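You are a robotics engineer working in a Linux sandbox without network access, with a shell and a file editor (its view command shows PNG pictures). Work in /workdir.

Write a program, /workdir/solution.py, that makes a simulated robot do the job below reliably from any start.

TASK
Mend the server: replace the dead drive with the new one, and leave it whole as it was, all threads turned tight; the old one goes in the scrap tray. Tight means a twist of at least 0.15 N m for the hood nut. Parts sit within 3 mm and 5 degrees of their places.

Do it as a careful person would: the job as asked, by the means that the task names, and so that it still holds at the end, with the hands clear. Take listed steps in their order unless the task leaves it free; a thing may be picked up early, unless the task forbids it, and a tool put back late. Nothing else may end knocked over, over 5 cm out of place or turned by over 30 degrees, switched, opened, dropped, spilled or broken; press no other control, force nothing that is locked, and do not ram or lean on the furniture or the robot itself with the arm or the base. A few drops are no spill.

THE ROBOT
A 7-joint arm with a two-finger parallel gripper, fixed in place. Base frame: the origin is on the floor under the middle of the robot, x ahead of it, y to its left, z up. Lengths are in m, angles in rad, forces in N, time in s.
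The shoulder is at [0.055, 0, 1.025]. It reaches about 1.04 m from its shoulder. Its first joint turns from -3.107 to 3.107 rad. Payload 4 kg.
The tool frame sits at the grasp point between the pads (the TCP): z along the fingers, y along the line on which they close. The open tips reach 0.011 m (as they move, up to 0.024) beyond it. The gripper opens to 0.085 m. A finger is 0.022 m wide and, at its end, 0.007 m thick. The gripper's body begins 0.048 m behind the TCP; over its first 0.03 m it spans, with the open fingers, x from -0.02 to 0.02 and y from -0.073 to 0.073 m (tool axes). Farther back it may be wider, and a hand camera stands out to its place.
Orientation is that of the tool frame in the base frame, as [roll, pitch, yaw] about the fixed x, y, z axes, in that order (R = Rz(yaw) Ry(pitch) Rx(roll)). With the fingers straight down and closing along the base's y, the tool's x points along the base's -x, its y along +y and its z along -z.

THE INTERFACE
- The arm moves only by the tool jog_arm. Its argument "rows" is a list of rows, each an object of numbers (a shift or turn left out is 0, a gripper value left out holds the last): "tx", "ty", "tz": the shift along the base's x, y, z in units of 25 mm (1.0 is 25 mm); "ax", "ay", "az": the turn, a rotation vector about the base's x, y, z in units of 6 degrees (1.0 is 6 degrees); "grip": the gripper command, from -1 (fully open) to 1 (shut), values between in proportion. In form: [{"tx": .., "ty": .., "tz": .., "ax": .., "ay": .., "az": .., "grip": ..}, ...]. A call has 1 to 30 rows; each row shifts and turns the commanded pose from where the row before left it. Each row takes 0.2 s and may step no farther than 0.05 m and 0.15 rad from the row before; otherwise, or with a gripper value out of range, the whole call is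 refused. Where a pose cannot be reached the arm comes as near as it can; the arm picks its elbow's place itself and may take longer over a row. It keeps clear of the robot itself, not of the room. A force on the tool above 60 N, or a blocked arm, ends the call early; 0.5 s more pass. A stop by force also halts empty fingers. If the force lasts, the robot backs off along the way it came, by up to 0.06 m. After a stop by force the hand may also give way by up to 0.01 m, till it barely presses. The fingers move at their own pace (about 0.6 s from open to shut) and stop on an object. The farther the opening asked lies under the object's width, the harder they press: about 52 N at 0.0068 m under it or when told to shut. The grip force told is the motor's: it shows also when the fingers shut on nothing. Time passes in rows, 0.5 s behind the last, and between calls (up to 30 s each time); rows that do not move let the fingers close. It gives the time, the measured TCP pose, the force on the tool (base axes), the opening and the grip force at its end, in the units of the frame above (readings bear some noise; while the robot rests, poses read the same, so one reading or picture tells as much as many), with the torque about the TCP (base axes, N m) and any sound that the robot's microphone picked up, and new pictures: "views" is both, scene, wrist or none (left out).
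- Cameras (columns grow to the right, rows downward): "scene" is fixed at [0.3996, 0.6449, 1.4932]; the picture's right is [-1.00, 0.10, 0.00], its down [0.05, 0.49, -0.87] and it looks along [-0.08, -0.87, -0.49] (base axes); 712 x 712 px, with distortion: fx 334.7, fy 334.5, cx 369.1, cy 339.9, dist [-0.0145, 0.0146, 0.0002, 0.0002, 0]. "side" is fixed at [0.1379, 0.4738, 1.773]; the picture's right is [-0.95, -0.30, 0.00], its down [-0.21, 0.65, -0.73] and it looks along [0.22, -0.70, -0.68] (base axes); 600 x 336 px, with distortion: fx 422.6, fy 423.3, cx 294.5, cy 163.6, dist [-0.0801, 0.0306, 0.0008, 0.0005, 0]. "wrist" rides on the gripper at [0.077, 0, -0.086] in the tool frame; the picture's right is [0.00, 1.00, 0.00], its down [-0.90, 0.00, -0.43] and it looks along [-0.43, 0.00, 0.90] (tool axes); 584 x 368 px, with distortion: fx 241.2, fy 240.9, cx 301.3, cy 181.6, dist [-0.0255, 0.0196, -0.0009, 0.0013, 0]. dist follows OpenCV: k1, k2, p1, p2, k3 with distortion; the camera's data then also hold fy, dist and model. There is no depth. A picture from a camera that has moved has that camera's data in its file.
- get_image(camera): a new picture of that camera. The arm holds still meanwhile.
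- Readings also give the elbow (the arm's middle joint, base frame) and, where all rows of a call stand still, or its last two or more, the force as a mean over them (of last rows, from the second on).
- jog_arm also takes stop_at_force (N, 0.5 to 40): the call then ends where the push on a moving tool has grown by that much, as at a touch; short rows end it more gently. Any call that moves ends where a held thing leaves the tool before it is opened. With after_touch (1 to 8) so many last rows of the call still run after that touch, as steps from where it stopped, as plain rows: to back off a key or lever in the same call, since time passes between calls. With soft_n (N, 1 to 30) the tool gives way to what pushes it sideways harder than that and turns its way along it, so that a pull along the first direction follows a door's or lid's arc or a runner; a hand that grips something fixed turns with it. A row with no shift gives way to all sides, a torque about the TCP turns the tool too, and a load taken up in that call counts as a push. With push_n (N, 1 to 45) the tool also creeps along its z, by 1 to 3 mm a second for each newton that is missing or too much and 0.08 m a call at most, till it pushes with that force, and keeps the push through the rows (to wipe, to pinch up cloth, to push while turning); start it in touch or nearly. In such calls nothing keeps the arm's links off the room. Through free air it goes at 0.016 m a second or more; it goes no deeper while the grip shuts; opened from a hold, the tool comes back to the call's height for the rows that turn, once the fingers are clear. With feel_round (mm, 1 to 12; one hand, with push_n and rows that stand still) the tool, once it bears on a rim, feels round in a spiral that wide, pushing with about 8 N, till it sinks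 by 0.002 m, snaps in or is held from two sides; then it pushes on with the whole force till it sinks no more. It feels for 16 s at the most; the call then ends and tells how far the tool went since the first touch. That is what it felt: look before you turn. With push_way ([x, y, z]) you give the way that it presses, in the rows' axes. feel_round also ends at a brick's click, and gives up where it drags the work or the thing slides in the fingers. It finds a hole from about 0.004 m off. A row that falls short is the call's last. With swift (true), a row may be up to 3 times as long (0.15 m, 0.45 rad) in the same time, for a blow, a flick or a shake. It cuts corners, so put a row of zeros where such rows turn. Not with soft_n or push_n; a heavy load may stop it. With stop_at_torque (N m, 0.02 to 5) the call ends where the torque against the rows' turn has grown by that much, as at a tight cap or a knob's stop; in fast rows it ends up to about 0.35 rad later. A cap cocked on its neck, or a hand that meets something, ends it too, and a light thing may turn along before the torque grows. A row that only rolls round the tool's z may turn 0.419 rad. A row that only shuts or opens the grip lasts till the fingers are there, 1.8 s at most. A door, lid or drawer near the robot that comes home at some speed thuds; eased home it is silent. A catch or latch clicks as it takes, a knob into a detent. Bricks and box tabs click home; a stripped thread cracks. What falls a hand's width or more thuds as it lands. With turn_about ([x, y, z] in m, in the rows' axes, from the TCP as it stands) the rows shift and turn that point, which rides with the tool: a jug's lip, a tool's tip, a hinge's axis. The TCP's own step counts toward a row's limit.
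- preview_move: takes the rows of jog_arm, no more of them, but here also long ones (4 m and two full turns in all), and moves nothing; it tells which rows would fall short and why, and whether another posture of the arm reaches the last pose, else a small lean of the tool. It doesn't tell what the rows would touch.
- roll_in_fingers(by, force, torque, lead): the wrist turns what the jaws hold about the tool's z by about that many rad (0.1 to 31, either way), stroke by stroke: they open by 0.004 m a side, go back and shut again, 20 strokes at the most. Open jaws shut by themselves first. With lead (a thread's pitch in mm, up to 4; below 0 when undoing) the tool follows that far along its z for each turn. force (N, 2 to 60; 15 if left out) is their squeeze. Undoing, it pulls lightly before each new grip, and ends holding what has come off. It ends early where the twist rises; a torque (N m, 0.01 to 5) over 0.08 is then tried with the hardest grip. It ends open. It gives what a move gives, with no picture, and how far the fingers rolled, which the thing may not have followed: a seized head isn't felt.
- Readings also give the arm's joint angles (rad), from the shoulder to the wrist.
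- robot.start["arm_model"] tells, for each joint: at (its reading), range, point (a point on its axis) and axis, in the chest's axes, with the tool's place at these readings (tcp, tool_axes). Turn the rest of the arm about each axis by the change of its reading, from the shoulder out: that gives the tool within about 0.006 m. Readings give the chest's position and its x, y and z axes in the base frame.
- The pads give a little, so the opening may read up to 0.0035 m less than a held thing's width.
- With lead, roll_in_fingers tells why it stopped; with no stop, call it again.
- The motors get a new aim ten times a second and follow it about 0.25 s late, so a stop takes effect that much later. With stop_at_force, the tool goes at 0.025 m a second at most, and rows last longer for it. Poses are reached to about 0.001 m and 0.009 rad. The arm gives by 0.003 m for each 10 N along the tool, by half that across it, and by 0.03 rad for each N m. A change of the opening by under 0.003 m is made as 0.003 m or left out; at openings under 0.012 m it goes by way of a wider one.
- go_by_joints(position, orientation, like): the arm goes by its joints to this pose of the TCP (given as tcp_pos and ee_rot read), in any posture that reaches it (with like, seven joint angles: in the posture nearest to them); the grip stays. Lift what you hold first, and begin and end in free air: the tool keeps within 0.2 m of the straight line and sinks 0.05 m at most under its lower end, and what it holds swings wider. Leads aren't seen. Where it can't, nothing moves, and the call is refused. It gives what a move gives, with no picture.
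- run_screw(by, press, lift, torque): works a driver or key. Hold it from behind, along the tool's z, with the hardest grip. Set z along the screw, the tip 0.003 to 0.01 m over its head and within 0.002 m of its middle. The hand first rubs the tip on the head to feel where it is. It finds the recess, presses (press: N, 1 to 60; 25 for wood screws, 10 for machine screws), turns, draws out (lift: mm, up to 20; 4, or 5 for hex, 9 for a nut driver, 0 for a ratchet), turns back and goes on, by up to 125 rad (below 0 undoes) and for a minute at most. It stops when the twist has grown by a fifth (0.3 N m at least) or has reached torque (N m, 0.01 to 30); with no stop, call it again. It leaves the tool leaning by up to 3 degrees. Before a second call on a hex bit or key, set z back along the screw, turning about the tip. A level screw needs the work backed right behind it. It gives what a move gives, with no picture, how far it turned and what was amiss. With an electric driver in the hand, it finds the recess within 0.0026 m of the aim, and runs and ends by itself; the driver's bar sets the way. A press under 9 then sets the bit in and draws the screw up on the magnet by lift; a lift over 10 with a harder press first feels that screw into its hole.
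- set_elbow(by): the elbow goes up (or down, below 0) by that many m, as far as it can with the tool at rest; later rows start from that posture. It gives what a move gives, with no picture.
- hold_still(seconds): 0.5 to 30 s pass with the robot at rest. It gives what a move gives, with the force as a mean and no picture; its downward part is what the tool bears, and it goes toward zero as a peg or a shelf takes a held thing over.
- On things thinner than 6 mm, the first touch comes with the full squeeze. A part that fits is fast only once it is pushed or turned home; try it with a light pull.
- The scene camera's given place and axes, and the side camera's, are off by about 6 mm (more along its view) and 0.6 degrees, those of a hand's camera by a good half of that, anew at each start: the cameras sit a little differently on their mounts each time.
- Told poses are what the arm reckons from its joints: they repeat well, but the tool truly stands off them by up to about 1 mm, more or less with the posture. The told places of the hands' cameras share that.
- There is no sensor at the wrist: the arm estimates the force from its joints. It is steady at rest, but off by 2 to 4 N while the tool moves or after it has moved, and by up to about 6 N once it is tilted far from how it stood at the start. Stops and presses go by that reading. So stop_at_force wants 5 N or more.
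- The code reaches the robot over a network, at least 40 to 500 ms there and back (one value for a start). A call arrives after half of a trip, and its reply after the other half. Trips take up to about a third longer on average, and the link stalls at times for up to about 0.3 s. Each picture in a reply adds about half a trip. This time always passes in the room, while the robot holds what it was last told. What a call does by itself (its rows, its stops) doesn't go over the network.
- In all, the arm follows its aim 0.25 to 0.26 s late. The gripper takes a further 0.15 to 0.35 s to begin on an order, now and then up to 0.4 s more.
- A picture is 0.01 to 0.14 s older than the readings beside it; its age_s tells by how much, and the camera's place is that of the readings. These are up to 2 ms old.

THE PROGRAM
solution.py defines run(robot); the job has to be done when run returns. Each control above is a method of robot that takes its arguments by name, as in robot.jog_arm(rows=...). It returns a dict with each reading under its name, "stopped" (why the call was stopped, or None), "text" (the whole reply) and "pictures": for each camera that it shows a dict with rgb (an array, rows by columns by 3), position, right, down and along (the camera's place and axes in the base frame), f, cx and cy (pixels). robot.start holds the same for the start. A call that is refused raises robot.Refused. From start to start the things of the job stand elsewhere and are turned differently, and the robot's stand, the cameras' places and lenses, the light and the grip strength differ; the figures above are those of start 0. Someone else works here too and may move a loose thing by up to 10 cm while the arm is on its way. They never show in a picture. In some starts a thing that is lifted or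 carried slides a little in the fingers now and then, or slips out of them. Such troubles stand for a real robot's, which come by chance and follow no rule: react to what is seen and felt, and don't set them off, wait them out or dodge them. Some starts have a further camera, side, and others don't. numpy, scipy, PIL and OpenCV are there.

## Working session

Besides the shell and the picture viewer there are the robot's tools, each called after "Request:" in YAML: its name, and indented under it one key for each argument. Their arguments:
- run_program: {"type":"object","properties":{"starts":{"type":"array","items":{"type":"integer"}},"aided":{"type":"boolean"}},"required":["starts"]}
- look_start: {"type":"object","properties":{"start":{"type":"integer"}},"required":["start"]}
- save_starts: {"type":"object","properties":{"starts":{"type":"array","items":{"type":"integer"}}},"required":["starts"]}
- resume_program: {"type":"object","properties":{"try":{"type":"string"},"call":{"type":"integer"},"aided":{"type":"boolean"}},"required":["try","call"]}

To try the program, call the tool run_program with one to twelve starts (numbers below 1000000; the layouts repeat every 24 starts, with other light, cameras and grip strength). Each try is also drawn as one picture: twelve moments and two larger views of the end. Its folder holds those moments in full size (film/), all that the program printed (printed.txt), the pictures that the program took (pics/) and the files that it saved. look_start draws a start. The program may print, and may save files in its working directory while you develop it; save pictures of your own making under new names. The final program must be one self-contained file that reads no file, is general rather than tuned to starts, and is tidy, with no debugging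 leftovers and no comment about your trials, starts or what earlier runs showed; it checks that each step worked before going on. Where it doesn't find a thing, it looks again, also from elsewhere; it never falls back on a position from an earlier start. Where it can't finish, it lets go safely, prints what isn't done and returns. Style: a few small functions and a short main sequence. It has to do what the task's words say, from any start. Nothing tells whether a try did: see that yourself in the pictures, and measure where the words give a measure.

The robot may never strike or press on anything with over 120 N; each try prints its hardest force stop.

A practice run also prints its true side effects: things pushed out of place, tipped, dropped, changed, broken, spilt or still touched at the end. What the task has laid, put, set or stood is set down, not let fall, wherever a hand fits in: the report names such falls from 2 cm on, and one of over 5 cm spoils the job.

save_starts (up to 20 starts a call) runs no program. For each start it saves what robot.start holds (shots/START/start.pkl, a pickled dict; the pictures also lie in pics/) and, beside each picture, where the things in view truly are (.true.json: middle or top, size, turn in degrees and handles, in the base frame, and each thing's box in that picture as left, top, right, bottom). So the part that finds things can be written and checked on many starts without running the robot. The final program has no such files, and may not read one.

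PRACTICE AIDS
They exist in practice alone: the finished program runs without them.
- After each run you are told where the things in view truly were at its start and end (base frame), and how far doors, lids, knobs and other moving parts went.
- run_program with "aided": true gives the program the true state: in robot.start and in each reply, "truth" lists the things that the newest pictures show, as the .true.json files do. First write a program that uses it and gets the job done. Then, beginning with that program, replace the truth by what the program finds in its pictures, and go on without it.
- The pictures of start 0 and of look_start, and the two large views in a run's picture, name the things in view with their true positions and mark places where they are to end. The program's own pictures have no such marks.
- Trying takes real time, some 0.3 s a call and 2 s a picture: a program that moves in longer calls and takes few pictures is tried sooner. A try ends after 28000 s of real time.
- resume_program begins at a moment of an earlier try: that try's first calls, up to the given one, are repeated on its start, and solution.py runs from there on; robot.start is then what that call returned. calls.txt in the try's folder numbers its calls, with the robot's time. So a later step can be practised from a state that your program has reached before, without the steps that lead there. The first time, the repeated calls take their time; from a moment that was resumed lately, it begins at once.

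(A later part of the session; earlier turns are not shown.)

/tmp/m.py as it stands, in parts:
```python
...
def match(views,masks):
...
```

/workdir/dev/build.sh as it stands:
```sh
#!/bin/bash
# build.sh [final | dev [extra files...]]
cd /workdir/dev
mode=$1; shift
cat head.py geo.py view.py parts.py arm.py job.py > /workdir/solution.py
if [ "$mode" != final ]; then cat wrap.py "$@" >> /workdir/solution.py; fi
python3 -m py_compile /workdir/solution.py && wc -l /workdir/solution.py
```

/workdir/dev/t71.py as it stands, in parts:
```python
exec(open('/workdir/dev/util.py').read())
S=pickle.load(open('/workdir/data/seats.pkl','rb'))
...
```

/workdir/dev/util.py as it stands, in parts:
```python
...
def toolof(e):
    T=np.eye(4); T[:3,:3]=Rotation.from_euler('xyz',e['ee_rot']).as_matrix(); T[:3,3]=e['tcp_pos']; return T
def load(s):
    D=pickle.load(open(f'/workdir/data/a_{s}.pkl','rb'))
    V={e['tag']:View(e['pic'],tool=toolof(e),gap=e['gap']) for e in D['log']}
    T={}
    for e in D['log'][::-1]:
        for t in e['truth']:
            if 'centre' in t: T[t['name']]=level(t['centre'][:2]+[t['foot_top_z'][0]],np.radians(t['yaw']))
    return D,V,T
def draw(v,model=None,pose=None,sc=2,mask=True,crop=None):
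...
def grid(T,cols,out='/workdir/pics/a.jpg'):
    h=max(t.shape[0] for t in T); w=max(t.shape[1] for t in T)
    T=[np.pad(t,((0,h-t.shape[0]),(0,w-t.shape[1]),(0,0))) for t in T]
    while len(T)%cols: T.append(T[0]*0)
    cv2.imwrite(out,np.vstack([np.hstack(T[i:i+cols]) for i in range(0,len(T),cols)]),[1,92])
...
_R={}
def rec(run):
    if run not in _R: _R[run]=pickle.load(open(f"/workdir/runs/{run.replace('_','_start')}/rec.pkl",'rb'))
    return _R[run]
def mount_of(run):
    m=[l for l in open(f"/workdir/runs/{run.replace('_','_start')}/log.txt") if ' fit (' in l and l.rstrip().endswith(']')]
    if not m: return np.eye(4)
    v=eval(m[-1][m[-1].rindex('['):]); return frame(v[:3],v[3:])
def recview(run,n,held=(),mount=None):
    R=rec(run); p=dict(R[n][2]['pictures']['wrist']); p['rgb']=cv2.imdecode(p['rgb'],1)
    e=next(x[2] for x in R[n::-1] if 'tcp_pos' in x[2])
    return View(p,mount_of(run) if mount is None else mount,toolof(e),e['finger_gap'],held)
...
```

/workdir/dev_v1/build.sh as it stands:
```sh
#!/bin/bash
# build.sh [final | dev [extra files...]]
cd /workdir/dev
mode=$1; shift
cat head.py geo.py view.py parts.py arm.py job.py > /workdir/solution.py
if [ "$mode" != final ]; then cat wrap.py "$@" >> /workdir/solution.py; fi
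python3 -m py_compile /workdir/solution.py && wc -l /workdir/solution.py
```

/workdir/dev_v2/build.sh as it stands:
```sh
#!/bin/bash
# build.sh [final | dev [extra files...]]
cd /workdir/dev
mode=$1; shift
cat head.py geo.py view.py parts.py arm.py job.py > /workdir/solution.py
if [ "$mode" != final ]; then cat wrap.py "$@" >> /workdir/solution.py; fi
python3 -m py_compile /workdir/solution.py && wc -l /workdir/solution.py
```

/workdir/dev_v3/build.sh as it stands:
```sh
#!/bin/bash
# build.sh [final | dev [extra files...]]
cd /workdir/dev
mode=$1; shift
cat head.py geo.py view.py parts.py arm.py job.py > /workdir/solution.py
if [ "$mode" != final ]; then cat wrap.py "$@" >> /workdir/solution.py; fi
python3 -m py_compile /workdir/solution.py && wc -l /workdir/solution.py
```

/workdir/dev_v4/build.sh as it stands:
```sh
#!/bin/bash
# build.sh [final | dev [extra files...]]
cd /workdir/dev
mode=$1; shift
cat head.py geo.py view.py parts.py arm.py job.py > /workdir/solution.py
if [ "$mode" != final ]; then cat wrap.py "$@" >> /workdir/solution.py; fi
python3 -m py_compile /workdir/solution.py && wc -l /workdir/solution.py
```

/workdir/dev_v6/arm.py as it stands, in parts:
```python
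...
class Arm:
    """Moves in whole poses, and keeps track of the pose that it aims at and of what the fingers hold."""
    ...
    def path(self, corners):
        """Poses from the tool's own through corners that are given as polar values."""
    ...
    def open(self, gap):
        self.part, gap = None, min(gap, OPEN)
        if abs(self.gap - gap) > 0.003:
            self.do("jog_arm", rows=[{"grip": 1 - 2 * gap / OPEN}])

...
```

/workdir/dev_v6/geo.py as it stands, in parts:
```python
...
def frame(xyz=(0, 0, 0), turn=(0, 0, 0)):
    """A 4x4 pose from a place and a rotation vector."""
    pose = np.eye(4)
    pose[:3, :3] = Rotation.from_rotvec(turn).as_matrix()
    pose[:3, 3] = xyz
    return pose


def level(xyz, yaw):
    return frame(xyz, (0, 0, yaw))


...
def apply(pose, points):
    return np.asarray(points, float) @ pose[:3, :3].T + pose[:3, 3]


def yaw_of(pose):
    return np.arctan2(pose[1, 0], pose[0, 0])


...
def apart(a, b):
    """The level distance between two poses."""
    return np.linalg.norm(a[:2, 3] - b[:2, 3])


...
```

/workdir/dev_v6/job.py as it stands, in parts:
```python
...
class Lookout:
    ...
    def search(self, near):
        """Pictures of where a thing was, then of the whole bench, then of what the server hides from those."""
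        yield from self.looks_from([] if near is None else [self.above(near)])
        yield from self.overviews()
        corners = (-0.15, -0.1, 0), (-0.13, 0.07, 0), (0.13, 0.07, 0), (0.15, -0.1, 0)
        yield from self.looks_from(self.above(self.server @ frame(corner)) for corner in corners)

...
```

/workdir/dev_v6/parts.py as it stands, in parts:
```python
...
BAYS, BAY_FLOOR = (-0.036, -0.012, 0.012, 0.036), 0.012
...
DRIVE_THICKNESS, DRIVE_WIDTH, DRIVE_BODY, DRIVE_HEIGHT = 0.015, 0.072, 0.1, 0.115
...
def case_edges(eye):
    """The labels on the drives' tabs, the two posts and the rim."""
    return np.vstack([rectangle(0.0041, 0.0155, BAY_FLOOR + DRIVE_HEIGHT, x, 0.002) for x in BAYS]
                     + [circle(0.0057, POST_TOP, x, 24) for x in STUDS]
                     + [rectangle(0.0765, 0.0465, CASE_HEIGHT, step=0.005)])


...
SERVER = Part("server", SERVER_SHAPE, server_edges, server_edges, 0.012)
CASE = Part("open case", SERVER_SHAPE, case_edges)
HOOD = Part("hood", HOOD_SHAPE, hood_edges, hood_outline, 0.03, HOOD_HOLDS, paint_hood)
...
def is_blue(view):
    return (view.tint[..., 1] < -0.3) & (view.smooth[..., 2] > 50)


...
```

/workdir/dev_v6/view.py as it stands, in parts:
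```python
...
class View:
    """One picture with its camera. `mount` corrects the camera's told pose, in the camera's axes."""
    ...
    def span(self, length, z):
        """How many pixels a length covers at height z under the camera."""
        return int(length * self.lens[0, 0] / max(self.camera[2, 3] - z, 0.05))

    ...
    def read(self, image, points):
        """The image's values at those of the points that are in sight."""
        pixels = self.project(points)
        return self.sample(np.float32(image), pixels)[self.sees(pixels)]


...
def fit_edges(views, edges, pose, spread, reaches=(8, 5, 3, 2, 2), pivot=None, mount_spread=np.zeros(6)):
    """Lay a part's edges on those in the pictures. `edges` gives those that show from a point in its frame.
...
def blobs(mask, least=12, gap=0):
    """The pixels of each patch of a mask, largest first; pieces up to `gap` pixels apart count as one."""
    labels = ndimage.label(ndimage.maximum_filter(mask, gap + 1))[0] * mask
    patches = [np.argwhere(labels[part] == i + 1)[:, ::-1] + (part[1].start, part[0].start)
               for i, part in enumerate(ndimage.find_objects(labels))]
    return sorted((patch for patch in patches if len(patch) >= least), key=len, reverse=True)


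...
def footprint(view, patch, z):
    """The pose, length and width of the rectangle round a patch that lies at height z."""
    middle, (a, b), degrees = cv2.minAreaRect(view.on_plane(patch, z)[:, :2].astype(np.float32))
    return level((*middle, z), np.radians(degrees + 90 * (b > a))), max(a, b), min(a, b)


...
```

Request:
resume_program:
  try: "036_start75"
  call: 481
  aided: true

```text
start 75: the program ran to its end; ended at 1274 s after 40 calls; force stops 0; side effects: array thumb nut0 is still touched; picture: runs/037_start75/film.png
truly, at the start (base frame, m): server case middle [0.476, -0.543, 0.811], turned -123.0 degrees; server hood middle [0.476, -0.543, 0.856], turned -123.0 degrees; new drive middle [0.318, -0.601, 0.801], turned -135.0 degrees; hood nut middle [0.511, -0.49, 0.878], turned -123.0 degrees; hood nut middle [0.44, -0.596, 0.878], turned -123.0 degrees; scrap tray top [0.643, -0.29, 0.744], turned -135.0 degrees
truly, at the end (base frame, m): server case middle [0.451, -0.494, 0.811], turned -129.0 degrees; server hood middle [0.451, -0.494, 0.856], turned -129.0 degrees; new drive middle [0.443, -0.504, 0.81], turned -129.0 degrees; hood nut middle [0.491, -0.444, 0.883], turned 129.0 degrees; hood nut middle [0.24, -0.52, 0.746], turned 56.0 degrees; dead drive middle [0.637, -0.281, 0.751], turned 130.0 degrees; scrap tray top [0.643, -0.29, 0.744], turned -135.0 degrees; scrap tray middle [0.643, -0.29, 0.757], turned -135.0 degrees; spare drive tray middle [0.318, -0.601, 0.752], turned -135.0 degrees; server leaflet middle [0.704, -0.638, 0.873], turned -121.0 degrees
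0 0.0 [ 0.1 -0.1 -9.2] [-0.3  0.4 -9.2] 6.1 [0.6, -1.3, -0.8] stopped in row 3: it sank and bears again, or is held from two sides; the commanded pose is now the measured one the tool went since the first touch: [-0.0004, 0.0004, 0.0] | stopped in row 3: it sank and bears again, or is held from two sides; the commanded pose is now the measured one
1 0.001 [ 0.3 -0.5 -5. ] [ 0.3 -0.2 -9.5] 9.2 [-1.7, 1.8, 0.9] stopped in row 3: it sank and bears again, or is held from two sides; the commanded pose is now the measured one the tool went since the first touch: [0.0001, 0.0003, -0.0042] | stopped in row 3: it sank and bears again, or is held from two sides; the commanded pose is now the measured one
2 0.0015 [ 3.3  4.2 -6.7] [ 5.1  7.9 -9.4] 17.3 [-0.8, -7.8, 6.8] None the tool went since the first touch: [0.0001, 0.002, -0.0005]
3 0.002 [ 3.4 10.2 -9.1] [ 3.1 10.7 -9.8] 17.2 [-1.6, 0.0, 9.6] None the tool went since the first touch: [-0.0003, 0.0007, -0.0005]
4 0.0025 [ 1.9 12.1 -9.3] [  2.   13.6 -10. ] 17.1 [-0.5, -8.7, 7.3] None the tool went since the first touch: [0.0002, 0.0015, -0.0005]
5 0.003 [ 2.8 16.4 -9.4] [  2.8  17.  -10. ] 17.4 [-2.5, -0.2, 6.5] None the tool went since the first touch: [0.0001, 0.0006, -0.0004]
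6 0.001 [ 7.5 13.6 -8.8] [  7.8  14.4 -10.1] 17.4 [1.0, -0.7, 9.7] None the tool went since the first touch: [-0.0002, 0.0003, -0.0006]
7 0.0015 [ 3.8 14.1 -6.9] [ 5.  16.7 -9.8] 7.9 [2.9, -1.5, -2.7] stopped in row 3: it sank and bears again, or is held from two sides; the commanded pose is now the measured one the tool went since the first touch: [-0.0004, 0.0005, -0.0002] | stopped in row 3: it sank and bears again, or is held from two sides; the commanded pose is now the measured one
8 0.002 [6.8 7.  0.2] [15.8 13.3 -9.7] 8.3 [1.1, -1.7, -6.0] stopped in row 3: it sank and bears again, or is held from two sides; the commanded pose is now the measured one the tool went since the first touch: [-0.0003, 0.0006, -0.0002] | stopped in row 3: it sank and bears again, or is held from two sides; the commanded pose is now the measured one
9 0.003 [8.7 6.9 0.1] [16.7 13.  -9.6] 7.6 [0.6, -0.8, -4.5] stopped in row 3: it sank and bears again, or is held from two sides; the commanded pose is now the measured one the tool went since the first touch: [-0.0004, 0.0007, -0.0001] | stopped in row 3: it sank and bears again, or is held from two sides; the commanded pose is now the measured one
```

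```bash
cd /workdir && cat > solution.py <<'EOF'
import numpy as np, os
def run(robot):
    r = robot.start
    def jog(d, n=1, **k):
        nonlocal r
        r = robot.jog_arm(rows=[dict(tx=d[0]/0.025/n, ty=d[1]/0.025/n, tz=d[2]/0.025/n)]*n, **k)
        return r
    home = np.array([0.4720, -0.4563, 0.912])
    rng = np.random.default_rng(int.from_bytes(os.urandom(4), "big"))
    a = rng.uniform(0, 6.28); d = rng.uniform(1.5, 3) * 1e-3
    p = np.array(r["tcp_pos"]); jog((0, 0, home[2] - p[2]), 3)
    p = np.array(r["tcp_pos"]); jog(home + (d*np.cos(a), d*np.sin(a), 0) - p, 2)
    jog((0, 0, -0.012), 6, stop_at_force=6)
    p0, t0 = np.array(r["tcp_pos"]), r["t"]
    jog((0, 0, 0), 3, push_n=8, feel_round=4)
    print(((p0 - home)*1000).round(1), ((np.array(r["tcp_pos"]) - home)*1000).round(1), round(r["t"] - t0, 1), r["ft_force"], r["wrist_torque"], r["stopped"], [l for l in r["text"].split("\n") if "first touch" in l])
    print([(t["name"], t["centre"], t["tilt"]) for t in r["truth"] if "nut" in t["name"] and t["centre"][2] > 0.8])
    raise SystemExit
EOF
```

```text
(no output)
```

Request:
resume_program:
  try: "036_start75"
  call: 481
  aided: true

```text
start 75: the program ran to its end; ended at 1121 s after 4 calls; force stops 0; side effects: array thumb nut0 is still touched; picture: runs/038_start75/film.png
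truly, at the start (base frame, m): server case middle [0.476, -0.543, 0.811], turned -123.0 degrees; server hood middle [0.476, -0.543, 0.856], turned -123.0 degrees; new drive middle [0.318, -0.601, 0.801], turned -135.0 degrees; hood nut middle [0.511, -0.49, 0.878], turned -123.0 degrees; hood nut middle [0.44, -0.596, 0.878], turned -123.0 degrees; scrap tray top [0.643, -0.29, 0.744], turned -135.0 degrees
truly, at the end (base frame, m): server case middle [0.437, -0.511, 0.811], turned -123.0 degrees; server hood middle [0.438, -0.511, 0.856], turned -124.0 degrees; hood nut middle [0.472, -0.457, 0.883], turned 139.0 degrees; hood nut middle [0.24, -0.52, 0.746], turned 56.0 degrees; dead drive middle [0.637, -0.281, 0.751], turned 130.0 degrees; scrap tray top [0.643, -0.29, 0.744], turned -135.0 degrees; spare drive tray middle [0.318, -0.601, 0.752], turned -135.0 degrees; scrap tray middle [0.643, -0.29, 0.757], turned -135.0 degrees; server leaflet middle [0.704, -0.638, 0.873], turned -121.0 degrees
[-3.  -1.8 -4. ] [ 0.4 -0.2 -9.2] 5.1 [0.0, 0.4, 2.0] [-0.14, 0.04, -0.05] stopped in row 3: it sank and bears again, or is held from two sides; the commanded pose is now the measured one ['the tool went since the first touch: [0.0033, 0.0016, -0.0054]']
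[('hood nut', [0.472, -0.457, 0.883], 0)]
```

Request:
resume_program:
  try: "036_start75"
  call: 481
  aided: true

```text
start 75: the program ran to its end; ended at 1133 s after 4 calls; force stops 0; side effects: array thumb nut0 is still touched; picture: runs/039_start75/film.png
truly, at the start (base frame, m): server case middle [0.476, -0.543, 0.811], turned -123.0 degrees; server hood middle [0.476, -0.543, 0.856], turned -123.0 degrees; new drive middle [0.318, -0.601, 0.801], turned -135.0 degrees; hood nut middle [0.511, -0.49, 0.878], turned -123.0 degrees; hood nut middle [0.44, -0.596, 0.878], turned -123.0 degrees; scrap tray top [0.643, -0.29, 0.744], turned -135.0 degrees
truly, at the end (base frame, m): server case middle [0.437, -0.51, 0.811], turned -123.0 degrees; server hood middle [0.438, -0.511, 0.856], turned -124.0 degrees; hood nut middle [0.472, -0.457, 0.883], turned 136.0 degrees; hood nut middle [0.24, -0.52, 0.746], turned 56.0 degrees; dead drive middle [0.637, -0.281, 0.751], turned 130.0 degrees; scrap tray top [0.643, -0.29, 0.744], turned -135.0 degrees; spare drive tray middle [0.318, -0.601, 0.752], turned -135.0 degrees; scrap tray middle [0.643, -0.29, 0.757], turned -135.0 degrees; server leaflet middle [0.704, -0.638, 0.873], turned -121.0 degrees
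[ 0.9 -1.6 -4.6] [ 0.1  0.1 -9.4] 17.3 [-0.3, 0.1, 9.0] [-0.23, 0.03, -0.08] None ['the tool went since the first touch: [-0.0009, 0.0016, -0.0051]']
[('hood nut', [0.472, -0.457, 0.883], 0)]
```

Request:
resume_program:
  try: "036_start75"
  call: 481
  aided: true

```text
start 75: the program ran to its end; ended at 1120 s after 4 calls; force stops 0; side effects: array thumb nut0 is still touched; picture: runs/040_start75/film.png
truly, at the start (base frame, m): server case middle [0.476, -0.543, 0.811], turned -123.0 degrees; server hood middle [0.476, -0.543, 0.856], turned -123.0 degrees; new drive middle [0.318, -0.601, 0.801], turned -135.0 degrees; hood nut middle [0.511, -0.49, 0.878], turned -123.0 degrees; hood nut middle [0.44, -0.596, 0.878], turned -123.0 degrees; scrap tray top [0.643, -0.29, 0.744], turned -135.0 degrees
truly, at the end (base frame, m): server case middle [0.437, -0.511, 0.811], turned -123.0 degrees; server hood middle [0.438, -0.511, 0.856], turned -124.0 degrees; hood nut middle [0.472, -0.457, 0.883], turned 138.0 degrees; hood nut middle [0.24, -0.52, 0.746], turned 56.0 degrees; dead drive middle [0.637, -0.281, 0.751], turned 130.0 degrees; scrap tray top [0.643, -0.29, 0.744], turned -135.0 degrees; spare drive tray middle [0.318, -0.601, 0.752], turned -135.0 degrees; scrap tray middle [0.643, -0.29, 0.757], turned -135.0 degrees; server leaflet middle [0.704, -0.638, 0.873], turned -121.0 degrees
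[ 2.   0.5 -3.9] [-0.2 -0.2 -9.3] 4.1 [1.0, -0.3, 1.5] [-0.03, 0.01, -0.07] stopped in row 3: it sank and bears again, or is held from two sides; the commanded pose is now the measured one ['the tool went since the first touch: [-0.0022, -0.0006, -0.0054]']
[('hood nut', [0.472, -0.457, 0.883], 0)]
```

Request:
resume_program:
  try: "036_start75"
  call: 481
  aided: true

```text
start 75: the program ran to its end; ended at 1120 s after 4 calls; force stops 0; side effects: array thumb nut0 is still touched; picture: runs/041_start75/film.png
truly, at the start (base frame, m): server case middle [0.476, -0.543, 0.811], turned -123.0 degrees; server hood middle [0.476, -0.543, 0.856], turned -123.0 degrees; new drive middle [0.318, -0.601, 0.801], turned -135.0 degrees; hood nut middle [0.511, -0.49, 0.878], turned -123.0 degrees; hood nut middle [0.44, -0.596, 0.878], turned -123.0 degrees; scrap tray top [0.643, -0.29, 0.744], turned -135.0 degrees
truly, at the end (base frame, m): server case middle [0.437, -0.511, 0.811], turned -123.0 degrees; server hood middle [0.438, -0.511, 0.856], turned -124.0 degrees; hood nut middle [0.472, -0.457, 0.883], turned 139.0 degrees; hood nut middle [0.24, -0.52, 0.746], turned 56.0 degrees; dead drive middle [0.637, -0.281, 0.751], turned 130.0 degrees; scrap tray top [0.643, -0.29, 0.744], turned -135.0 degrees; spare drive tray middle [0.318, -0.601, 0.752], turned -135.0 degrees; scrap tray middle [0.643, -0.29, 0.757], turned -135.0 degrees; server leaflet middle [0.704, -0.638, 0.873], turned -121.0 degrees
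[ 1.5 -2.3 -4. ] [ 0.1 -0.1 -9.1] 4.4 [1.0, 1.0, 1.3] [-0.14, 0.04, -0.05] stopped in row 3: it sank and bears again, or is held from two sides; the commanded pose is now the measured one ['the tool went since the first touch: [-0.0014, 0.0021, -0.0053]']
[('hood nut', [0.472, -0.457, 0.883], 0)]
```

```bash
cd /workdir && cat > solution.py <<'EOF'
import numpy as np, os
def run(robot):
    r = robot.start
    def show():
        print(round(r["t"],1), r["tcp_pos"], r["ee_rot"], r["finger_gap"], r["grip_force"], r["ft_force"], r["stopped"], r.get("heard"), [(t["centre"], t["tilt"]) for t in r.get("truth", []) if "nut" in t["name"]])
    show()
    r = robot.jog_arm(rows=[dict(tz=0.16)]*5, stop_at_force=15); show()
    for i in range(4):
        r = robot.hold_still(seconds=0.5); show()
    robot.get_image(camera="wrist")
    raise SystemExit
EOF
```

```text
(no output)
```

Request:
resume_program:
  try: "035_start75"
  call: 613
  aided: true

```text
start 75: the program ran to its end; ended at 1326 s after 6 calls; force stops 0; side effects: array thumb nut1 is still touched; picture: runs/042_start75/film.png
truly, at the start (base frame, m): server case middle [0.476, -0.543, 0.811], turned -123.0 degrees; server hood middle [0.476, -0.543, 0.856], turned -123.0 degrees; new drive middle [0.318, -0.601, 0.801], turned -135.0 degrees; hood nut middle [0.511, -0.49, 0.878], turned -123.0 degrees; hood nut middle [0.44, -0.596, 0.878], turned -123.0 degrees; scrap tray top [0.643, -0.29, 0.744], turned -135.0 degrees
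truly, at the end (base frame, m): server case middle [0.437, -0.515, 0.811], turned -124.0 degrees; server hood middle [0.438, -0.515, 0.856], turned -124.0 degrees; new drive middle [0.431, -0.525, 0.81], turned -124.0 degrees; hood nut middle [0.109, -0.124, 0.057], turned 122.0 degrees; hood nut middle [0.314, -0.419, 0.771], turned -34.0 degrees; dead drive middle [0.638, -0.281, 0.751], turned 128.0 degrees; scrap tray top [0.643, -0.29, 0.744], turned -135.0 degrees; spare drive tray middle [0.319, -0.601, 0.752], turned -135.0 degrees; scrap tray middle [0.643, -0.29, 0.757], turned -135.0 degrees; server leaflet middle [0.704, -0.638, 0.873], turned -121.0 degrees
1320.6 [0.3257, -0.4009, 0.7644] [-3.134, -0.972, -2.157] 0.0211 35.0 [0.0, -0.7, -0.1] None None [([0.109, -0.124, 0.057], 90), ([0.314, -0.419, 0.751], 90)]
1322.2 [0.3258, -0.4006, 0.7844] [-3.135, -0.971, -2.157] 0.0211 34.9 [0.0, -2.0, -0.8] None None [([0.109, -0.124, 0.057], 90), ([0.314, -0.419, 0.771], 90)]
1323.2 [0.3258, -0.4006, 0.7843] [-3.135, -0.972, -2.157] 0.0211 34.8 [0.1, -2.0, -0.7] None None [([0.109, -0.124, 0.057], 90), ([0.314, -0.419, 0.771], 90)]
1324.2 [0.3259, -0.4006, 0.7843] [-3.135, -0.972, -2.157] 0.0211 34.9 [0.1, -1.8, -0.7] None None [([0.109, -0.124, 0.057], 90), ([0.314, -0.419, 0.771], 90)]
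1325.3 [0.3259, -0.4006, 0.7843] [-3.135, -0.972, -2.157] 0.0211 34.6 [0.1, -1.9, -0.8] None None [([0.109, -0.124, 0.057], 90), ([0.314, -0.419, 0.771], 90)]
1326.3 [0.3259, -0.4006, 0.7843] [-3.135, -0.972, -2.157] 0.0211 34.6 [0.2, -2.0, -0.7] None None [([0.109, -0.124, 0.057], 90), ([0.314, -0.419, 0.771], 90)]
```

```bash
cd /workdir && cat > solution.py <<'EOF'
import numpy as np, os
def run(robot):
    r = robot.start
    def show():
        print(round(r["t"],1), r.get("tcp_pos"), r.get("finger_gap"), r.get("heard"), [(t["centre"], t["tilt"]) for t in r.get("truth", []) if "nut" in t["name"]])
    show(); print(r["text"][-400:])
    for i in range(6):
        r = robot.get_image(camera="wrist"); show()
    raise SystemExit
EOF
```

```text
(no output)
```

Request:
resume_program:
  try: "035_start75"
  call: 570
  aided: true

```text
start 75: the program crashed; ended at 1267 s after 1 calls; force stops 0; side effects: none; picture: runs/043_start75/film.png
truly, at the start (base frame, m): server case middle [0.476, -0.543, 0.811], turned -123.0 degrees; server hood middle [0.476, -0.543, 0.856], turned -123.0 degrees; new drive middle [0.318, -0.601, 0.801], turned -135.0 degrees; hood nut middle [0.511, -0.49, 0.878], turned -123.0 degrees; hood nut middle [0.44, -0.596, 0.878], turned -123.0 degrees; scrap tray top [0.643, -0.29, 0.744], turned -135.0 degrees
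truly, at the end (base frame, m): server case middle [0.437, -0.515, 0.811], turned -124.0 degrees; server hood middle [0.438, -0.515, 0.856], turned -124.0 degrees; new drive middle [0.431, -0.525, 0.81], turned -124.0 degrees; hood nut middle [0.123, -0.149, 0.232], turned 69.0 degrees; hood nut middle [0.314, -0.419, 0.751], turned -33.0 degrees; dead drive middle [0.638, -0.281, 0.751], turned 128.0 degrees; scrap tray top [0.643, -0.29, 0.744], turned -135.0 degrees; scrap tray middle [0.643, -0.29, 0.757], turned -135.0 degrees; spare drive tray middle [0.319, -0.601, 0.752], turned -135.0 degrees; server leaflet middle [0.704, -0.638, 0.873], turned -121.0 degrees
1267.2 [0.415, -0.3151, 0.9222] 0.0 thud [([0.18, -0.181, 0.479], 53), ([0.314, -0.419, 0.751], 90)]
12]
finger_gap: 0.0
grip_force: 26.9
joint angles: [-0.637, 0.506, 0.141, 1.607, -0.082, 1.033, 0.281]
elbow: [0.221, -0.126, 1.3931]
joints allow a turn about the tool's z of: [4.189, -3.84]
chest position: [-0.0002, 0.0001, 1.0248]
chest axes: [[1.0, 0.0, 0.0], [0.0, 1.0, 0.0], [0.0, 0.0, 1.0]]
heard: thud
stopped in row 9: the held thing left the tool; the commanded pose is now the measured one
Traceback (most recent call last):
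  File "solution.py", line 8, in run
    r = robot.get_image(camera="wrist"); show()
                                         ~~~~^^
  File "solution.py", line 5, in show
    print(round(r["t"],1), r.get("tcp_pos"), r.get("finger_gap"), r.get("heard"), [(t["centre"], t["tilt"]) for t in r.get("truth", []) if "nut" in t["name"]])
                ~^^^^^
KeyError: 't'
```

```bash
cd /workdir && cat dev/x_nut2.py | head -40; cat > dev/t72.py <<'EOF'
exec(open('/workdir/dev/util.py').read())
import os
rows=[]
for d in sorted(glob.glob('/workdir/runs/0*_start*')):
    run=d.split('/')[-1].replace('_start','_')
    if not os.path.exists(d+'/rec.pkl') or not os.path.exists(d+'/log.txt'): continue
    L=open(d+'/log.txt').read()
    if 'nut slipped' not in L: continue
    inj=open(d+'/printed.txt').read().count('INJECT')
    R=rec(run); n=0
    for l in L.split('\n'):
        m=re.match(r'\s*#(\d+)',l)
        if m: n=int(m.group(1))
        if 'nut slipped' in l:
            k=n-1; tcp=np.array(R[k][2]['tcp_pos'])
            nuts=lambda i:[np.array(t['centre']) for t in R[i][2].get('truth',[]) if 'nut' in t['name'] and 'centre' in t]
            before=[p for i in range(max(k-6,0),k) for p in nuts(i)]
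            after=[p for i in range(k+1,min(k+25,len(R))) for p in nuts(i) if np.linalg.norm(p-R[i][2].get('tcp_pos',[9,9,9]))>0.04]
            new=[p for p in after if all(np.linalg.norm(p-q)>0.004 for q in before)]
            p=new[min(len(new)-1,2)] if new else None
            rows.append((run,inj>0,round(tcp[2]-0.759,2),None if p is None else round(np.linalg.norm(p[:2]-tcp[:2]),2),None if p is None else round(p[2]-0.74,2)))
    _R.pop(run)
print('real',[r for r in rows if not r[1]])
print('inj',sorted([(r[2],r[3],r[4]) for r in rows if r[1]],key=lambda r:r[0]))
EOF
python3 dev/t72.py | sed 's/np.float64//g; s/[() ]//g' | cut -c1-1800
```

```text
def MAIN(robot):
    job = Job(robot)
    rng = np.random.default_rng(int(abs(robot.start["tcp_pos"][0]) * 1e4) + SEED)
    for step in (job.survey, job.feel_bench, job.calibrate, job.find_supplies, job.bring_server_near,
                 lambda: job.take_nut_off(STUDS[0]), lambda: job.take_nut_off(STUDS[1])):
        if attempt(job, step, 5):
            return print("failure")

    def pick():
        job.map_bench()
        job.fetch(NUT, job.find_nut())

    for k in range(8):
        n0 = _STATE["n"]
        if attempt(job, pick, 4):
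            return print("failure", [v for key, v in _STATE["truth"].items() if "nut" in key])
        print("picked in", _STATE["n"] - n0)
        stud = STUDS[rng.integers(2)]
        with suppress(Setback):
            if k % 2:
                SLIPS[_CARRY["key"]] = rng.uniform(0.12, 0.3)
                job.lift(0.02)
                job.over_stud(stud)
                job.park(job.server @ frame((2 * stud, -0.12, 0)))
            else:
                job.lift(0.02)
                job.over_stud(stud)
                _CARRY["gone"] = 0.03
                SLIPS[_CARRY["key"]] = rng.uniform(0.035, 0.2)
                job.park(job.server @ frame((2 * stud, -0.12, 0)))
        job.free_hand()
        print("  now", [(v[0], v[2]) for key, v in _STATE["truth"].items() if "nut" in key])
    print("done")


SEED = 0Traceback (most recent call last):
  File "/workdir/dev/t72.py", line 15, in <module>
    k=n-1; tcp=np.array(R[k][2]['tcp_pos'])
                        ~~~~~~~^^^^^^^^^^^
KeyError: 'tcp_pos'
```

```bash
cd /workdir && sed -i "s/k=n-1; tcp=np.array(R\[k\]\[2\]\['tcp_pos'\])/k=next(i for i in range(n-1,0,-1) if 'tcp_pos' in R[i][2]); tcp=np.array(R[k][2]['tcp_pos'])/" dev/t72.py; python3 dev/t72.py | sed 's/np.float64//g; s/[() ]//g' | cut -c1-1800
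```

```text
real['021_37',False,0.17,0.08,0.01,'030_24',False,0.17,0.06,0.01,'030_33',False,0.17,0.0,0.01,'036_76',False,0.17,0.16,0.01]
inj[0.11,0.0,0.01,0.13,0.0,0.01,0.13,0.01,0.01,0.15,0.07,0.01,0.15,0.02,0.01,0.15,0.02,0.01,0.15,0.0,0.01,0.17,0.02,0.01,0.17,0.07,0.01,0.17,0.03,0.01,0.17,0.07,0.01,0.17,0.02,0.01,0.17,0.03,0.01,0.17,None,None,0.17,None,None,0.17,0.85,-0.73,0.17,None,None,0.17,0.07,0.01,0.17,0.09,0.01,0.17,0.19,0.01,0.17,0.2,0.01,0.17,0.03,0.01,0.17,0.03,0.14,0.17,0.01,0.01,0.17,0.08,0.01,0.17,0.07,0.01,0.17,0.05,0.01,0.17,0.05,0.01,0.17,0.01,0.14,0.17,0.09,0.01,0.17,0.07,0.01,0.17,0.0,0.01,0.17,0.08,0.01,0.17,0.0,0.01,0.17,None,None,0.17,0.02,0.14,0.17,0.0,0.01,0.17,None,None,0.17,0.02,0.14,0.17,0.01,0.14,0.17,0.05,0.01,0.17,None,None,0.17,0.04,0.01,0.17,None,None,0.17,0.01,0.14,0.17,0.01,0.01,0.17,0.01,0.14,0.17,None,None,0.17,None,None,0.17,0.03,0.01,0.17,0.01,0.01,0.17,0.04,0.01,0.17,0.01,0.01,0.17,0.03,0.01,0.17,0.01,0.14,0.17,0.03,0.14,0.17,0.09,0.01,0.17,0.01,0.01,0.17,0.11,0.01,0.17,0.08,0.01,0.17,0.22,0.01,0.17,None,None,0.17,None,None,0.17,None,None,0.17,0.0,0.01,0.17,0.08,0.01,0.17,0.06,0.01,0.17,0.01,0.01,0.17,0.0,0.01,0.17,0.12,0.01,0.17,None,None,0.17,0.02,0.14,0.17,0.01,0.14]
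```

```bash
cd /workdir && dev/build.sh dev && cat > dev/t73.py <<'EOF'
import sys,pickle,glob,cv2; sys.path.insert(0,'/workdir')
import numpy as np
from solution import *
import solution as S
class Rb: pass
for d in sorted(glob.glob('/workdir/runs/0[23]*_start*')):
    try: R=pickle.load(open(d+'/rec.pkl','rb'))
    except Exception: continue
    rb=Rb(); rb.start=R[0][2]
    if 'arm_model' not in rb.start: continue
    arm=Arm(rb)
    t=next((t for x in R[:90] for t in x[2].get('truth',[]) if t['name']=='new drive' and 'centre' in t),None)
    if not t: continue
    m=[arm.span-np.linalg.norm(np.array([*t['centre'][:2],0.744+0.0938+z+arm.wrist])-arm.shoulder) for z in (0,0.035,0.06)]
    if m[2]<0.02: print(d[-11:],arm.shoulder.round(3),t['centre'],np.round(m,4),round(arm.span,3),round(arm.wrist,3))
EOF
python3 dev/t73.py
```

```text
1832 /workdir/solution.py
020_start25 [0.06  0.    1.025] [0.212, -0.707, 0.801] [-0.0122 -0.0189 -0.0246] 0.721 0.31
020_start29 [ 0.06  -0.     1.025] [0.212, -0.707, 0.801] [-0.012  -0.0187 -0.0244] 0.721 0.31
020_start31 [ 0.06  -0.     1.025] [0.212, -0.707, 0.801] [-0.0121 -0.0187 -0.0244] 0.721 0.31
021_start38 [0.06  0.    1.025] [0.631, 0.556, 0.801] [-0.0849 -0.0909 -0.0962] 0.721 0.31
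021_start39 [0.06  0.    1.025] [0.177, -0.672, 0.801] [0.0282 0.0211 0.0151] 0.721 0.31
021_start40 [0.06  0.    1.025] [0.259, -0.661, 0.801] [0.0201 0.0131 0.0072] 0.721 0.31
021_start45 [ 0.06  -0.     1.025] [0.353, -0.636, 0.801] [ 0.0104  0.0036 -0.0023] 0.721 0.31
023_start45 [ 0.06  -0.     1.025] [0.353, -0.636, 0.801] [ 0.0104  0.0036 -0.0023] 0.721 0.31
036_start77 [0.06  0.    1.025] [0.212, -0.707, 0.801] [-0.0123 -0.0189 -0.0247] 0.721 0.31
```

```bash
cd /workdir && cat > dev/mk_sets.py <<'EOF'
# collect the from-above case pictures and the first line_up pictures of all logged runs
exec(open('/workdir/dev/util.py').read())
import os,sys
path='/workdir/data/sets.pkl'
D=pickle.load(open(path,'rb')) if os.path.exists(path) else dict(done=set(),case=[],line=[])
def pose(s):
    m=re.search(r'<([-\d.]+),([-\d.]+),([-\d.]+) y([-\d.]+) t([\d.]+)>',s); f=list(map(float,m.groups())); return level(f[:3],np.radians(f[3])),f[4]
for d in sorted(glob.glob('/workdir/runs/0*_start*')):
    run=d.split('/')[-1].replace('_start','_')
    if run in D['done'] or run<'017' or not os.path.exists(d+'/rec.pkl') or not os.path.exists(d+'/log.txt'): continue
    D['done'].add(run); L=open(d+'/log.txt').read().split('\n'); R=rec(run); M=mount_of(run)
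    def item(n,name):
        p=dict(R[n][2]['pictures']['wrist']); e=next(x[2] for x in R[n::-1] if 'tcp_pos' in x[2])
        t=[t for t in R[n][2].get('truth') or [] if t['name']==name and 'centre' in t]
        return dict(run=run,n=n,pic=p,tool=toolof(e),gap=e['finger_gap'],mount=M,truth=t,held=e['grip_force']>10)
    for i,l in enumerate(L):
        try:
            if '> find_case' in l:
                j=i+1; pics=[]
                while j<len(L) and '< find ' not in L[j] and '! ' not in L[j]:
                    if 'get_image' in L[j]: pics.append(int(re.search(r'#(\d+)',L[j]).group(1)))
                    j+=1
                if '< find ' in L[j]:
                    for n in pics[-2:]: D['case'].append({**item(n,'server case'),'found':pose(L[j])[0]})
            m=re.search(r'> line_up (server|open case|hood|nut) ',l)
            if m:
                P,t=pose(l)
                if t>0.05: continue
                j=next(j for j in range(i,i+14) if 'get_image' in L[j]); n=int(re.search(r'#(\d+)',L[j]).group(1))
                name={'server':'server hood','open case':'server case','hood':'server hood','nut':'hood nut'}[m.group(1)]
                D['line'].append({**item(n,name),'part':m.group(1),'prior':P})
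        except (StopIteration,IndexError,KeyError,AttributeError): pass
    _R.pop(run)
pickle.dump(D,open(path,'wb')); print(len(D['done']),len(D['case']),len(D['line']))
EOF
python3 dev/mk_sets.py; ls -la data/sets.pkl
cat >> dev/util.py <<'EOF'
def viewof(e,held=()):
    p=dict(e['pic']); p['rgb']=cv2.imdecode(p['rgb'],1); return View(p,e['mount'],e['tool'],e['gap'],held)
EOF
```

```text
98 190 369
-rw-r--r-- 1 agent agent 168719762 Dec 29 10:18 data/sets.pkl
```

```bash
cd /workdir && cat > dev/t74.py <<'EOF'
exec(open('/workdir/dev/util.py').read())
D=pickle.load(open('/workdir/data/sets.pkl','rb'))
SH=np.array(list(product([b+x for b in BAYS for x in (-0.005,0,0.005)],(-0.032,-0.027,0.027,0.032),[BAY_FLOOR+DRIVE_BODY])))
out=[]
for e in D['case'][1::2]:
    v=viewof(e); z=e['found'][2,3]
    T=level((*e['truth'][0]['centre'][:2],z),np.radians(e['truth'][0]['yaw'])) if e['truth'] else e['found']
    blue=is_blue(v); patch=blobs(blue,60,4)[0]
    bar=footprint(v,patch,z+BAY_FLOOR+DRIVE_BODY)[0]
    G=[level((*bar[:2,3],z),yaw_of(bar)+turn)@frame((x,0,0)) for turn in (0,np.pi/2) for x in np.arange(-0.048,0.05,0.006)]
    F=[fit_edges([v],case_edges,g,(0.01,0.01,0,0,0,0.2),reaches=(8,5,3,2)) for g in G]
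    F2=[fit_edges([v],case_edges,g,(0.01,0.01,0,0,0,0.2),reaches=(4,3,2)) for g in G]
    row=lambda F:[(apart(p,T),s,v.read(blue,apply(p,SH)).sum()/len(SH)) for p,s in F]
    out.append((e['run'],e['n'],bool(e['truth']),np.array(row(F)),np.array(row(F2))))
pickle.dump(out,open('/tmp/case.pkl','wb'))
EOF
time python3 dev/t74.py; cat > dev/t75.py <<'EOF'
import pickle,numpy as np
out=pickle.load(open('/tmp/case.pkl','rb'))
for k in (3,4):
  for w in (0,0.5,1):
    m=[]
    for o in out:
        A=o[k]; s=A[:,1]+w*A[:,2]; good=A[:,0]<0.0025
        m.append((s[good].max(initial=0)-s[~good].max(),o[0],o[1]))
    m.sort(); print(k,w,[(round(a,2),b,c) for a,b,c in m[:6]],'median',round(np.median([a[0] for a in m]),2))
print('true shares',np.round(np.sort([o[3][o[3][:,0]<0.0025,1].max(initial=0) for o in out])[:12],2))
EOF
python3 dev/t75.py | sed 's/np.float64//g'
```

```text
3 0 [((-0.57), '021_47', 238), ((-0.54), '021_46', 292), ((-0.48), '020_25', 404), ((-0.47), '017_14', 410), ((-0.45), '020_27', 351), ((-0.45), '017_0', 319)] median 0.25
3 0.5 [((-0.57), '021_47', 238), ((-0.54), '021_46', 292), ((-0.48), '020_25', 404), ((-0.47), '017_14', 410), ((-0.46), '021_40', 288), ((-0.46), '017_0', 319)] median 0.32
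3 1 [((-0.57), '021_47', 238), ((-0.54), '021_46', 292), ((-0.48), '021_47', 344), ((-0.48), '020_25', 404), ((-0.48), '021_40', 288), ((-0.47), '021_47', 274)] median 0.37
4 0 [((-0.51), '021_46', 292), ((-0.49), '021_47', 238), ((-0.48), '021_42', 281), ((-0.47), '017_14', 410), ((-0.46), '021_44', 273), ((-0.43), '017_3', 357)] median 0.26
4 0.5 [((-0.55), '021_42', 281), ((-0.51), '021_46', 292), ((-0.49), '021_47', 238), ((-0.47), '017_14', 410), ((-0.46), '020_25', 404), ((-0.46), '021_44', 273)] median 0.33
4 1 [((-0.62), '021_42', 281), ((-0.51), '021_46', 292), ((-0.49), '021_47', 238), ((-0.49), '020_25', 404), ((-0.47), '021_40', 288), ((-0.47), '021_47', 274)] median 0.35
true shares [0. 0. 0. 0. 0. 0. 0. 0. 0. 0. 0. 0.]
real	0m30.348s
user	0m30.198s
sys	0m0.222s
```

```bash
cd /workdir && cat > dev/t76.py <<'EOF'
exec(open('/workdir/dev/util.py').read())
D=pickle.load(open('/workdir/data/sets.pkl','rb'))
out=pickle.load(open('/tmp/case.pkl','rb'))
for e,o in zip(D['case'][1::2],out):
    if not (o[3][:,0]<0.0025).any():
        v=viewof(e); print(e['run'],e['n'],'cam',round(apart(v.camera,e['found']),3),'found',e['found'][:3,3],[t['centre'] for t in e['truth']],round(o[3][:,0].min(),4))
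EOF
python3 dev/t76.py | head -30
```

```text
017_0 319 cam 0.002 found [ 0.4401 -0.4728  0.7392] [[0.441, -0.473, 0.811]] 0.0186
017_14 410 cam 0.003 found [0.4138 0.5247 0.7402] [[0.415, 0.525, 0.811]] 0.019
017_3 357 cam 0.003 found [ 0.4451 -0.5033  0.7405] [[0.445, -0.503, 0.811]] 0.0196
020_25 404 cam 0.004 found [ 0.3659 -0.5599  0.7404] [[0.366, -0.56, 0.811]] 0.0138
020_26 322 cam 0.004 found [ 0.4597 -0.4844  0.7405] [[0.459, -0.485, 0.811]] 0.014
020_27 351 cam 0.003 found [ 0.4414 -0.5153  0.7403] [[0.442, -0.515, 0.811]] 0.018
020_34 318 cam 0.001 found [ 0.1513 -0.5799  0.7404] [[0.151, -0.58, 0.811]] 0.015
021_40 288 cam 0.007 found [ 0.4065 -0.5416  0.7402] [[0.406, -0.542, 0.811]] 0.0181
021_43 272 cam 0.004 found [ 0.2329 -0.5578  0.7406] [[0.233, -0.558, 0.811]] 0.011
021_44 273 cam 0.003 found [ 0.1865 -0.554   0.7401] [[0.186, -0.554, 0.811]] 0.0168
021_46 292 cam 0.013 found [ 0.4894 -0.4919  0.7399] [[0.489, -0.492, 0.811]] 0.0187
021_47 238 cam 0.125 found [ 0.4485 -0.5228  0.7401] [[0.449, -0.523, 0.811]] 0.0241
021_47 274 cam 0.003 found [ 0.4483 -0.523   0.7401] [[0.449, -0.523, 0.811]] 0.007
021_47 344 cam 0.004 found [ 0.4488 -0.5224  0.7401] [[0.449, -0.523, 0.811]] 0.0069
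```

```bash
cd /workdir && cat > dev/t74.py <<'EOF'
exec(open('/workdir/dev/util.py').read())
D=pickle.load(open('/workdir/data/sets.pkl','rb'))
SH=np.array(list(product([b+x for b in BAYS for x in (-0.005,0,0.005)],(-0.032,-0.027,0.027,0.032),[BAY_FLOOR+DRIVE_BODY])))
out=[]
for e in D['case']:
    v=viewof(e); z=e['found'][2,3]
    T=level((*e['truth'][0]['centre'][:2],z),np.radians(e['truth'][0]['yaw'])) if e['truth'] else e['found']
    blue=is_blue(v); res=[]
    for patches,xs in ((blobs(blue,60,4)[:3],np.arange(-0.048,0.05,0.006)),(blobs(blue,60,v.span(0.045,z+0.11))[:2],np.arange(-0.024,0.025,0.004))):
        F=[]
        for patch in patches:
            bar=footprint(v,patch,z+BAY_FLOOR+DRIVE_BODY)[0]
            G=[level((*bar[:2,3],z),yaw_of(bar)+turn)@frame((x,0,0)) for turn in (0,np.pi/2) for x in xs]
            F+=[fit_edges([v],case_edges,g,(0.01,0.01,0,0,0,0.2),reaches=(8,5,3,2)) for g in G]
        res.append(np.array([(apart(p,T),s,v.read(blue,apply(p,SH)).sum()/len(SH)) for p,s in F]))
    out.append((e['run'],e['n'],apart(v.camera,T),*res))
pickle.dump(out,open('/tmp/case.pkl','wb'))
EOF
time python3 dev/t74.py; python3 dev/t75.py | sed 's/np.float64//g'
```

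```text
real	1m36.450s
user	1m36.163s
sys	0m0.288s
Traceback (most recent call last):
  File "/workdir/dev/t75.py", line 7, in <module>
    A=o[k]; s=A[:,1]+w*A[:,2]; good=A[:,0]<0.0025
              ~^^^^^
IndexError: too many indices for array: array is 1-dimensional, but 2 were indexed
```

```bash
cd /workdir && cat > dev/t75.py <<'EOF'
import pickle,numpy as np
out=[o for o in pickle.load(open('/tmp/case.pkl','rb')) if len(o[3]) and len(o[4])]
for near in (True,False):
 for k in (3,4):
  for w in (0,1):
    m=[]
    for o in out:
        if (o[2]<0.03)!=near: continue
        A=o[k]; s=A[:,1]+w*A[:,2]; good=A[:,0]<0.0025
        m.append((s[good].max(initial=0)-s[~good].max(),o[0],o[1]))
    m.sort(); print(near,len(m),k,w,[(round(a,2),b,c) for a,b,c in m[:6]],'median',round(np.median([a[0] for a in m]),2))
print('true shares',np.round(np.sort([o[4][o[4][:,0]<0.0025,1].max(initial=0) for o in out if o[2]<0.03])[:12],2))
EOF
python3 dev/t75.py | sed 's/np.float64//g; s/[()]//g'
```

```text
True 177 3 0 [-0.54, '021_46', 292, -0.52, '017_21', 388, -0.51, '021_40', 288, -0.45, '020_28', 325, -0.45, '017_0', 319, -0.45, '020_24', 320] median 0.24
True 177 3 1 [-0.76, '021_40', 288, -0.62, '021_47', 274, -0.55, '020_28', 325, -0.54, '021_46', 292, -0.52, '017_21', 388, -0.47, '020_24', 320] median 0.38
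True 177 4 0 [-0.41, '021_37', 269, -0.37, '021_47', 403, -0.36, '020_30', 318, -0.17, '017_21', 388, -0.16, '017_0', 319, -0.14, '020_24', 320] median 0.26
True 177 4 1 [-0.58, '021_37', 269, -0.5, '020_30', 318, -0.37, '021_47', 403, -0.16, '021_44', 273, -0.12, '020_24', 320, -0.11, '017_0', 319] median 0.4
False 12 3 0 [-0.57, '021_47', 238, -0.49, '021_47', 422, -0.45, '021_47', 455, 0.04, '020_34', 321, 0.15, '021_43', 275, 0.16, '017_21', 391] median 0.17
False 12 3 1 [-0.57, '021_47', 238, -0.49, '021_47', 422, -0.45, '021_47', 455, 0.13, '020_34', 321, 0.16, '017_21', 391, 0.2, '021_47', 458] median 0.24
False 12 4 0 [0.03, '020_34', 321, 0.13, '021_43', 275, 0.14, '021_47', 455, 0.16, '017_21', 391, 0.18, '021_47', 238, 0.19, '021_44', 276] median 0.2
False 12 4 1 [0.12, '020_34', 321, 0.13, '021_47', 455, 0.15, '021_47', 238, 0.16, '017_21', 391, 0.19, '021_47', 422, 0.2, '021_47', 458] median 0.23
true shares [0.   0.   0.   0.26 0.3  0.31 0.31 0.33 0.34 0.34 0.34 0.35]
```

```bash
cd /workdir && cat > dev/t76.py <<'EOF'
exec(open('/workdir/dev/util.py').read())
D=pickle.load(open('/workdir/data/sets.pkl','rb')); T=[]
for e in D['case']:
    if (e['run'],e['n']) in (('021_46',292),('021_37',269),('020_30',318),('017_21',388)):
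        v=viewof(e); P=e['found']; print(e['run'],fit_edges([v],case_edges,P,(0.005,0.005,0,0,0,0.1),(3,2,2))[1])
        im=draw(v,case_edges(0),P,2,crop=(150,60,450,280)); T.append(im)
        T.append(cv2.resize(np.dstack([is_blue(v)*255]*3).astype(np.uint8)[60:280,150:450],None,fx=2,fy=2))
grid(T[::2]+T[1::2],4)
EOF
rm -f pics/a.jpg; python3 dev/t76.py
```

```text
017_21 0.6896551724137931
020_30 0.5944444444444444
021_37 0.7672413793103449
021_46 0.7413793103448276
```

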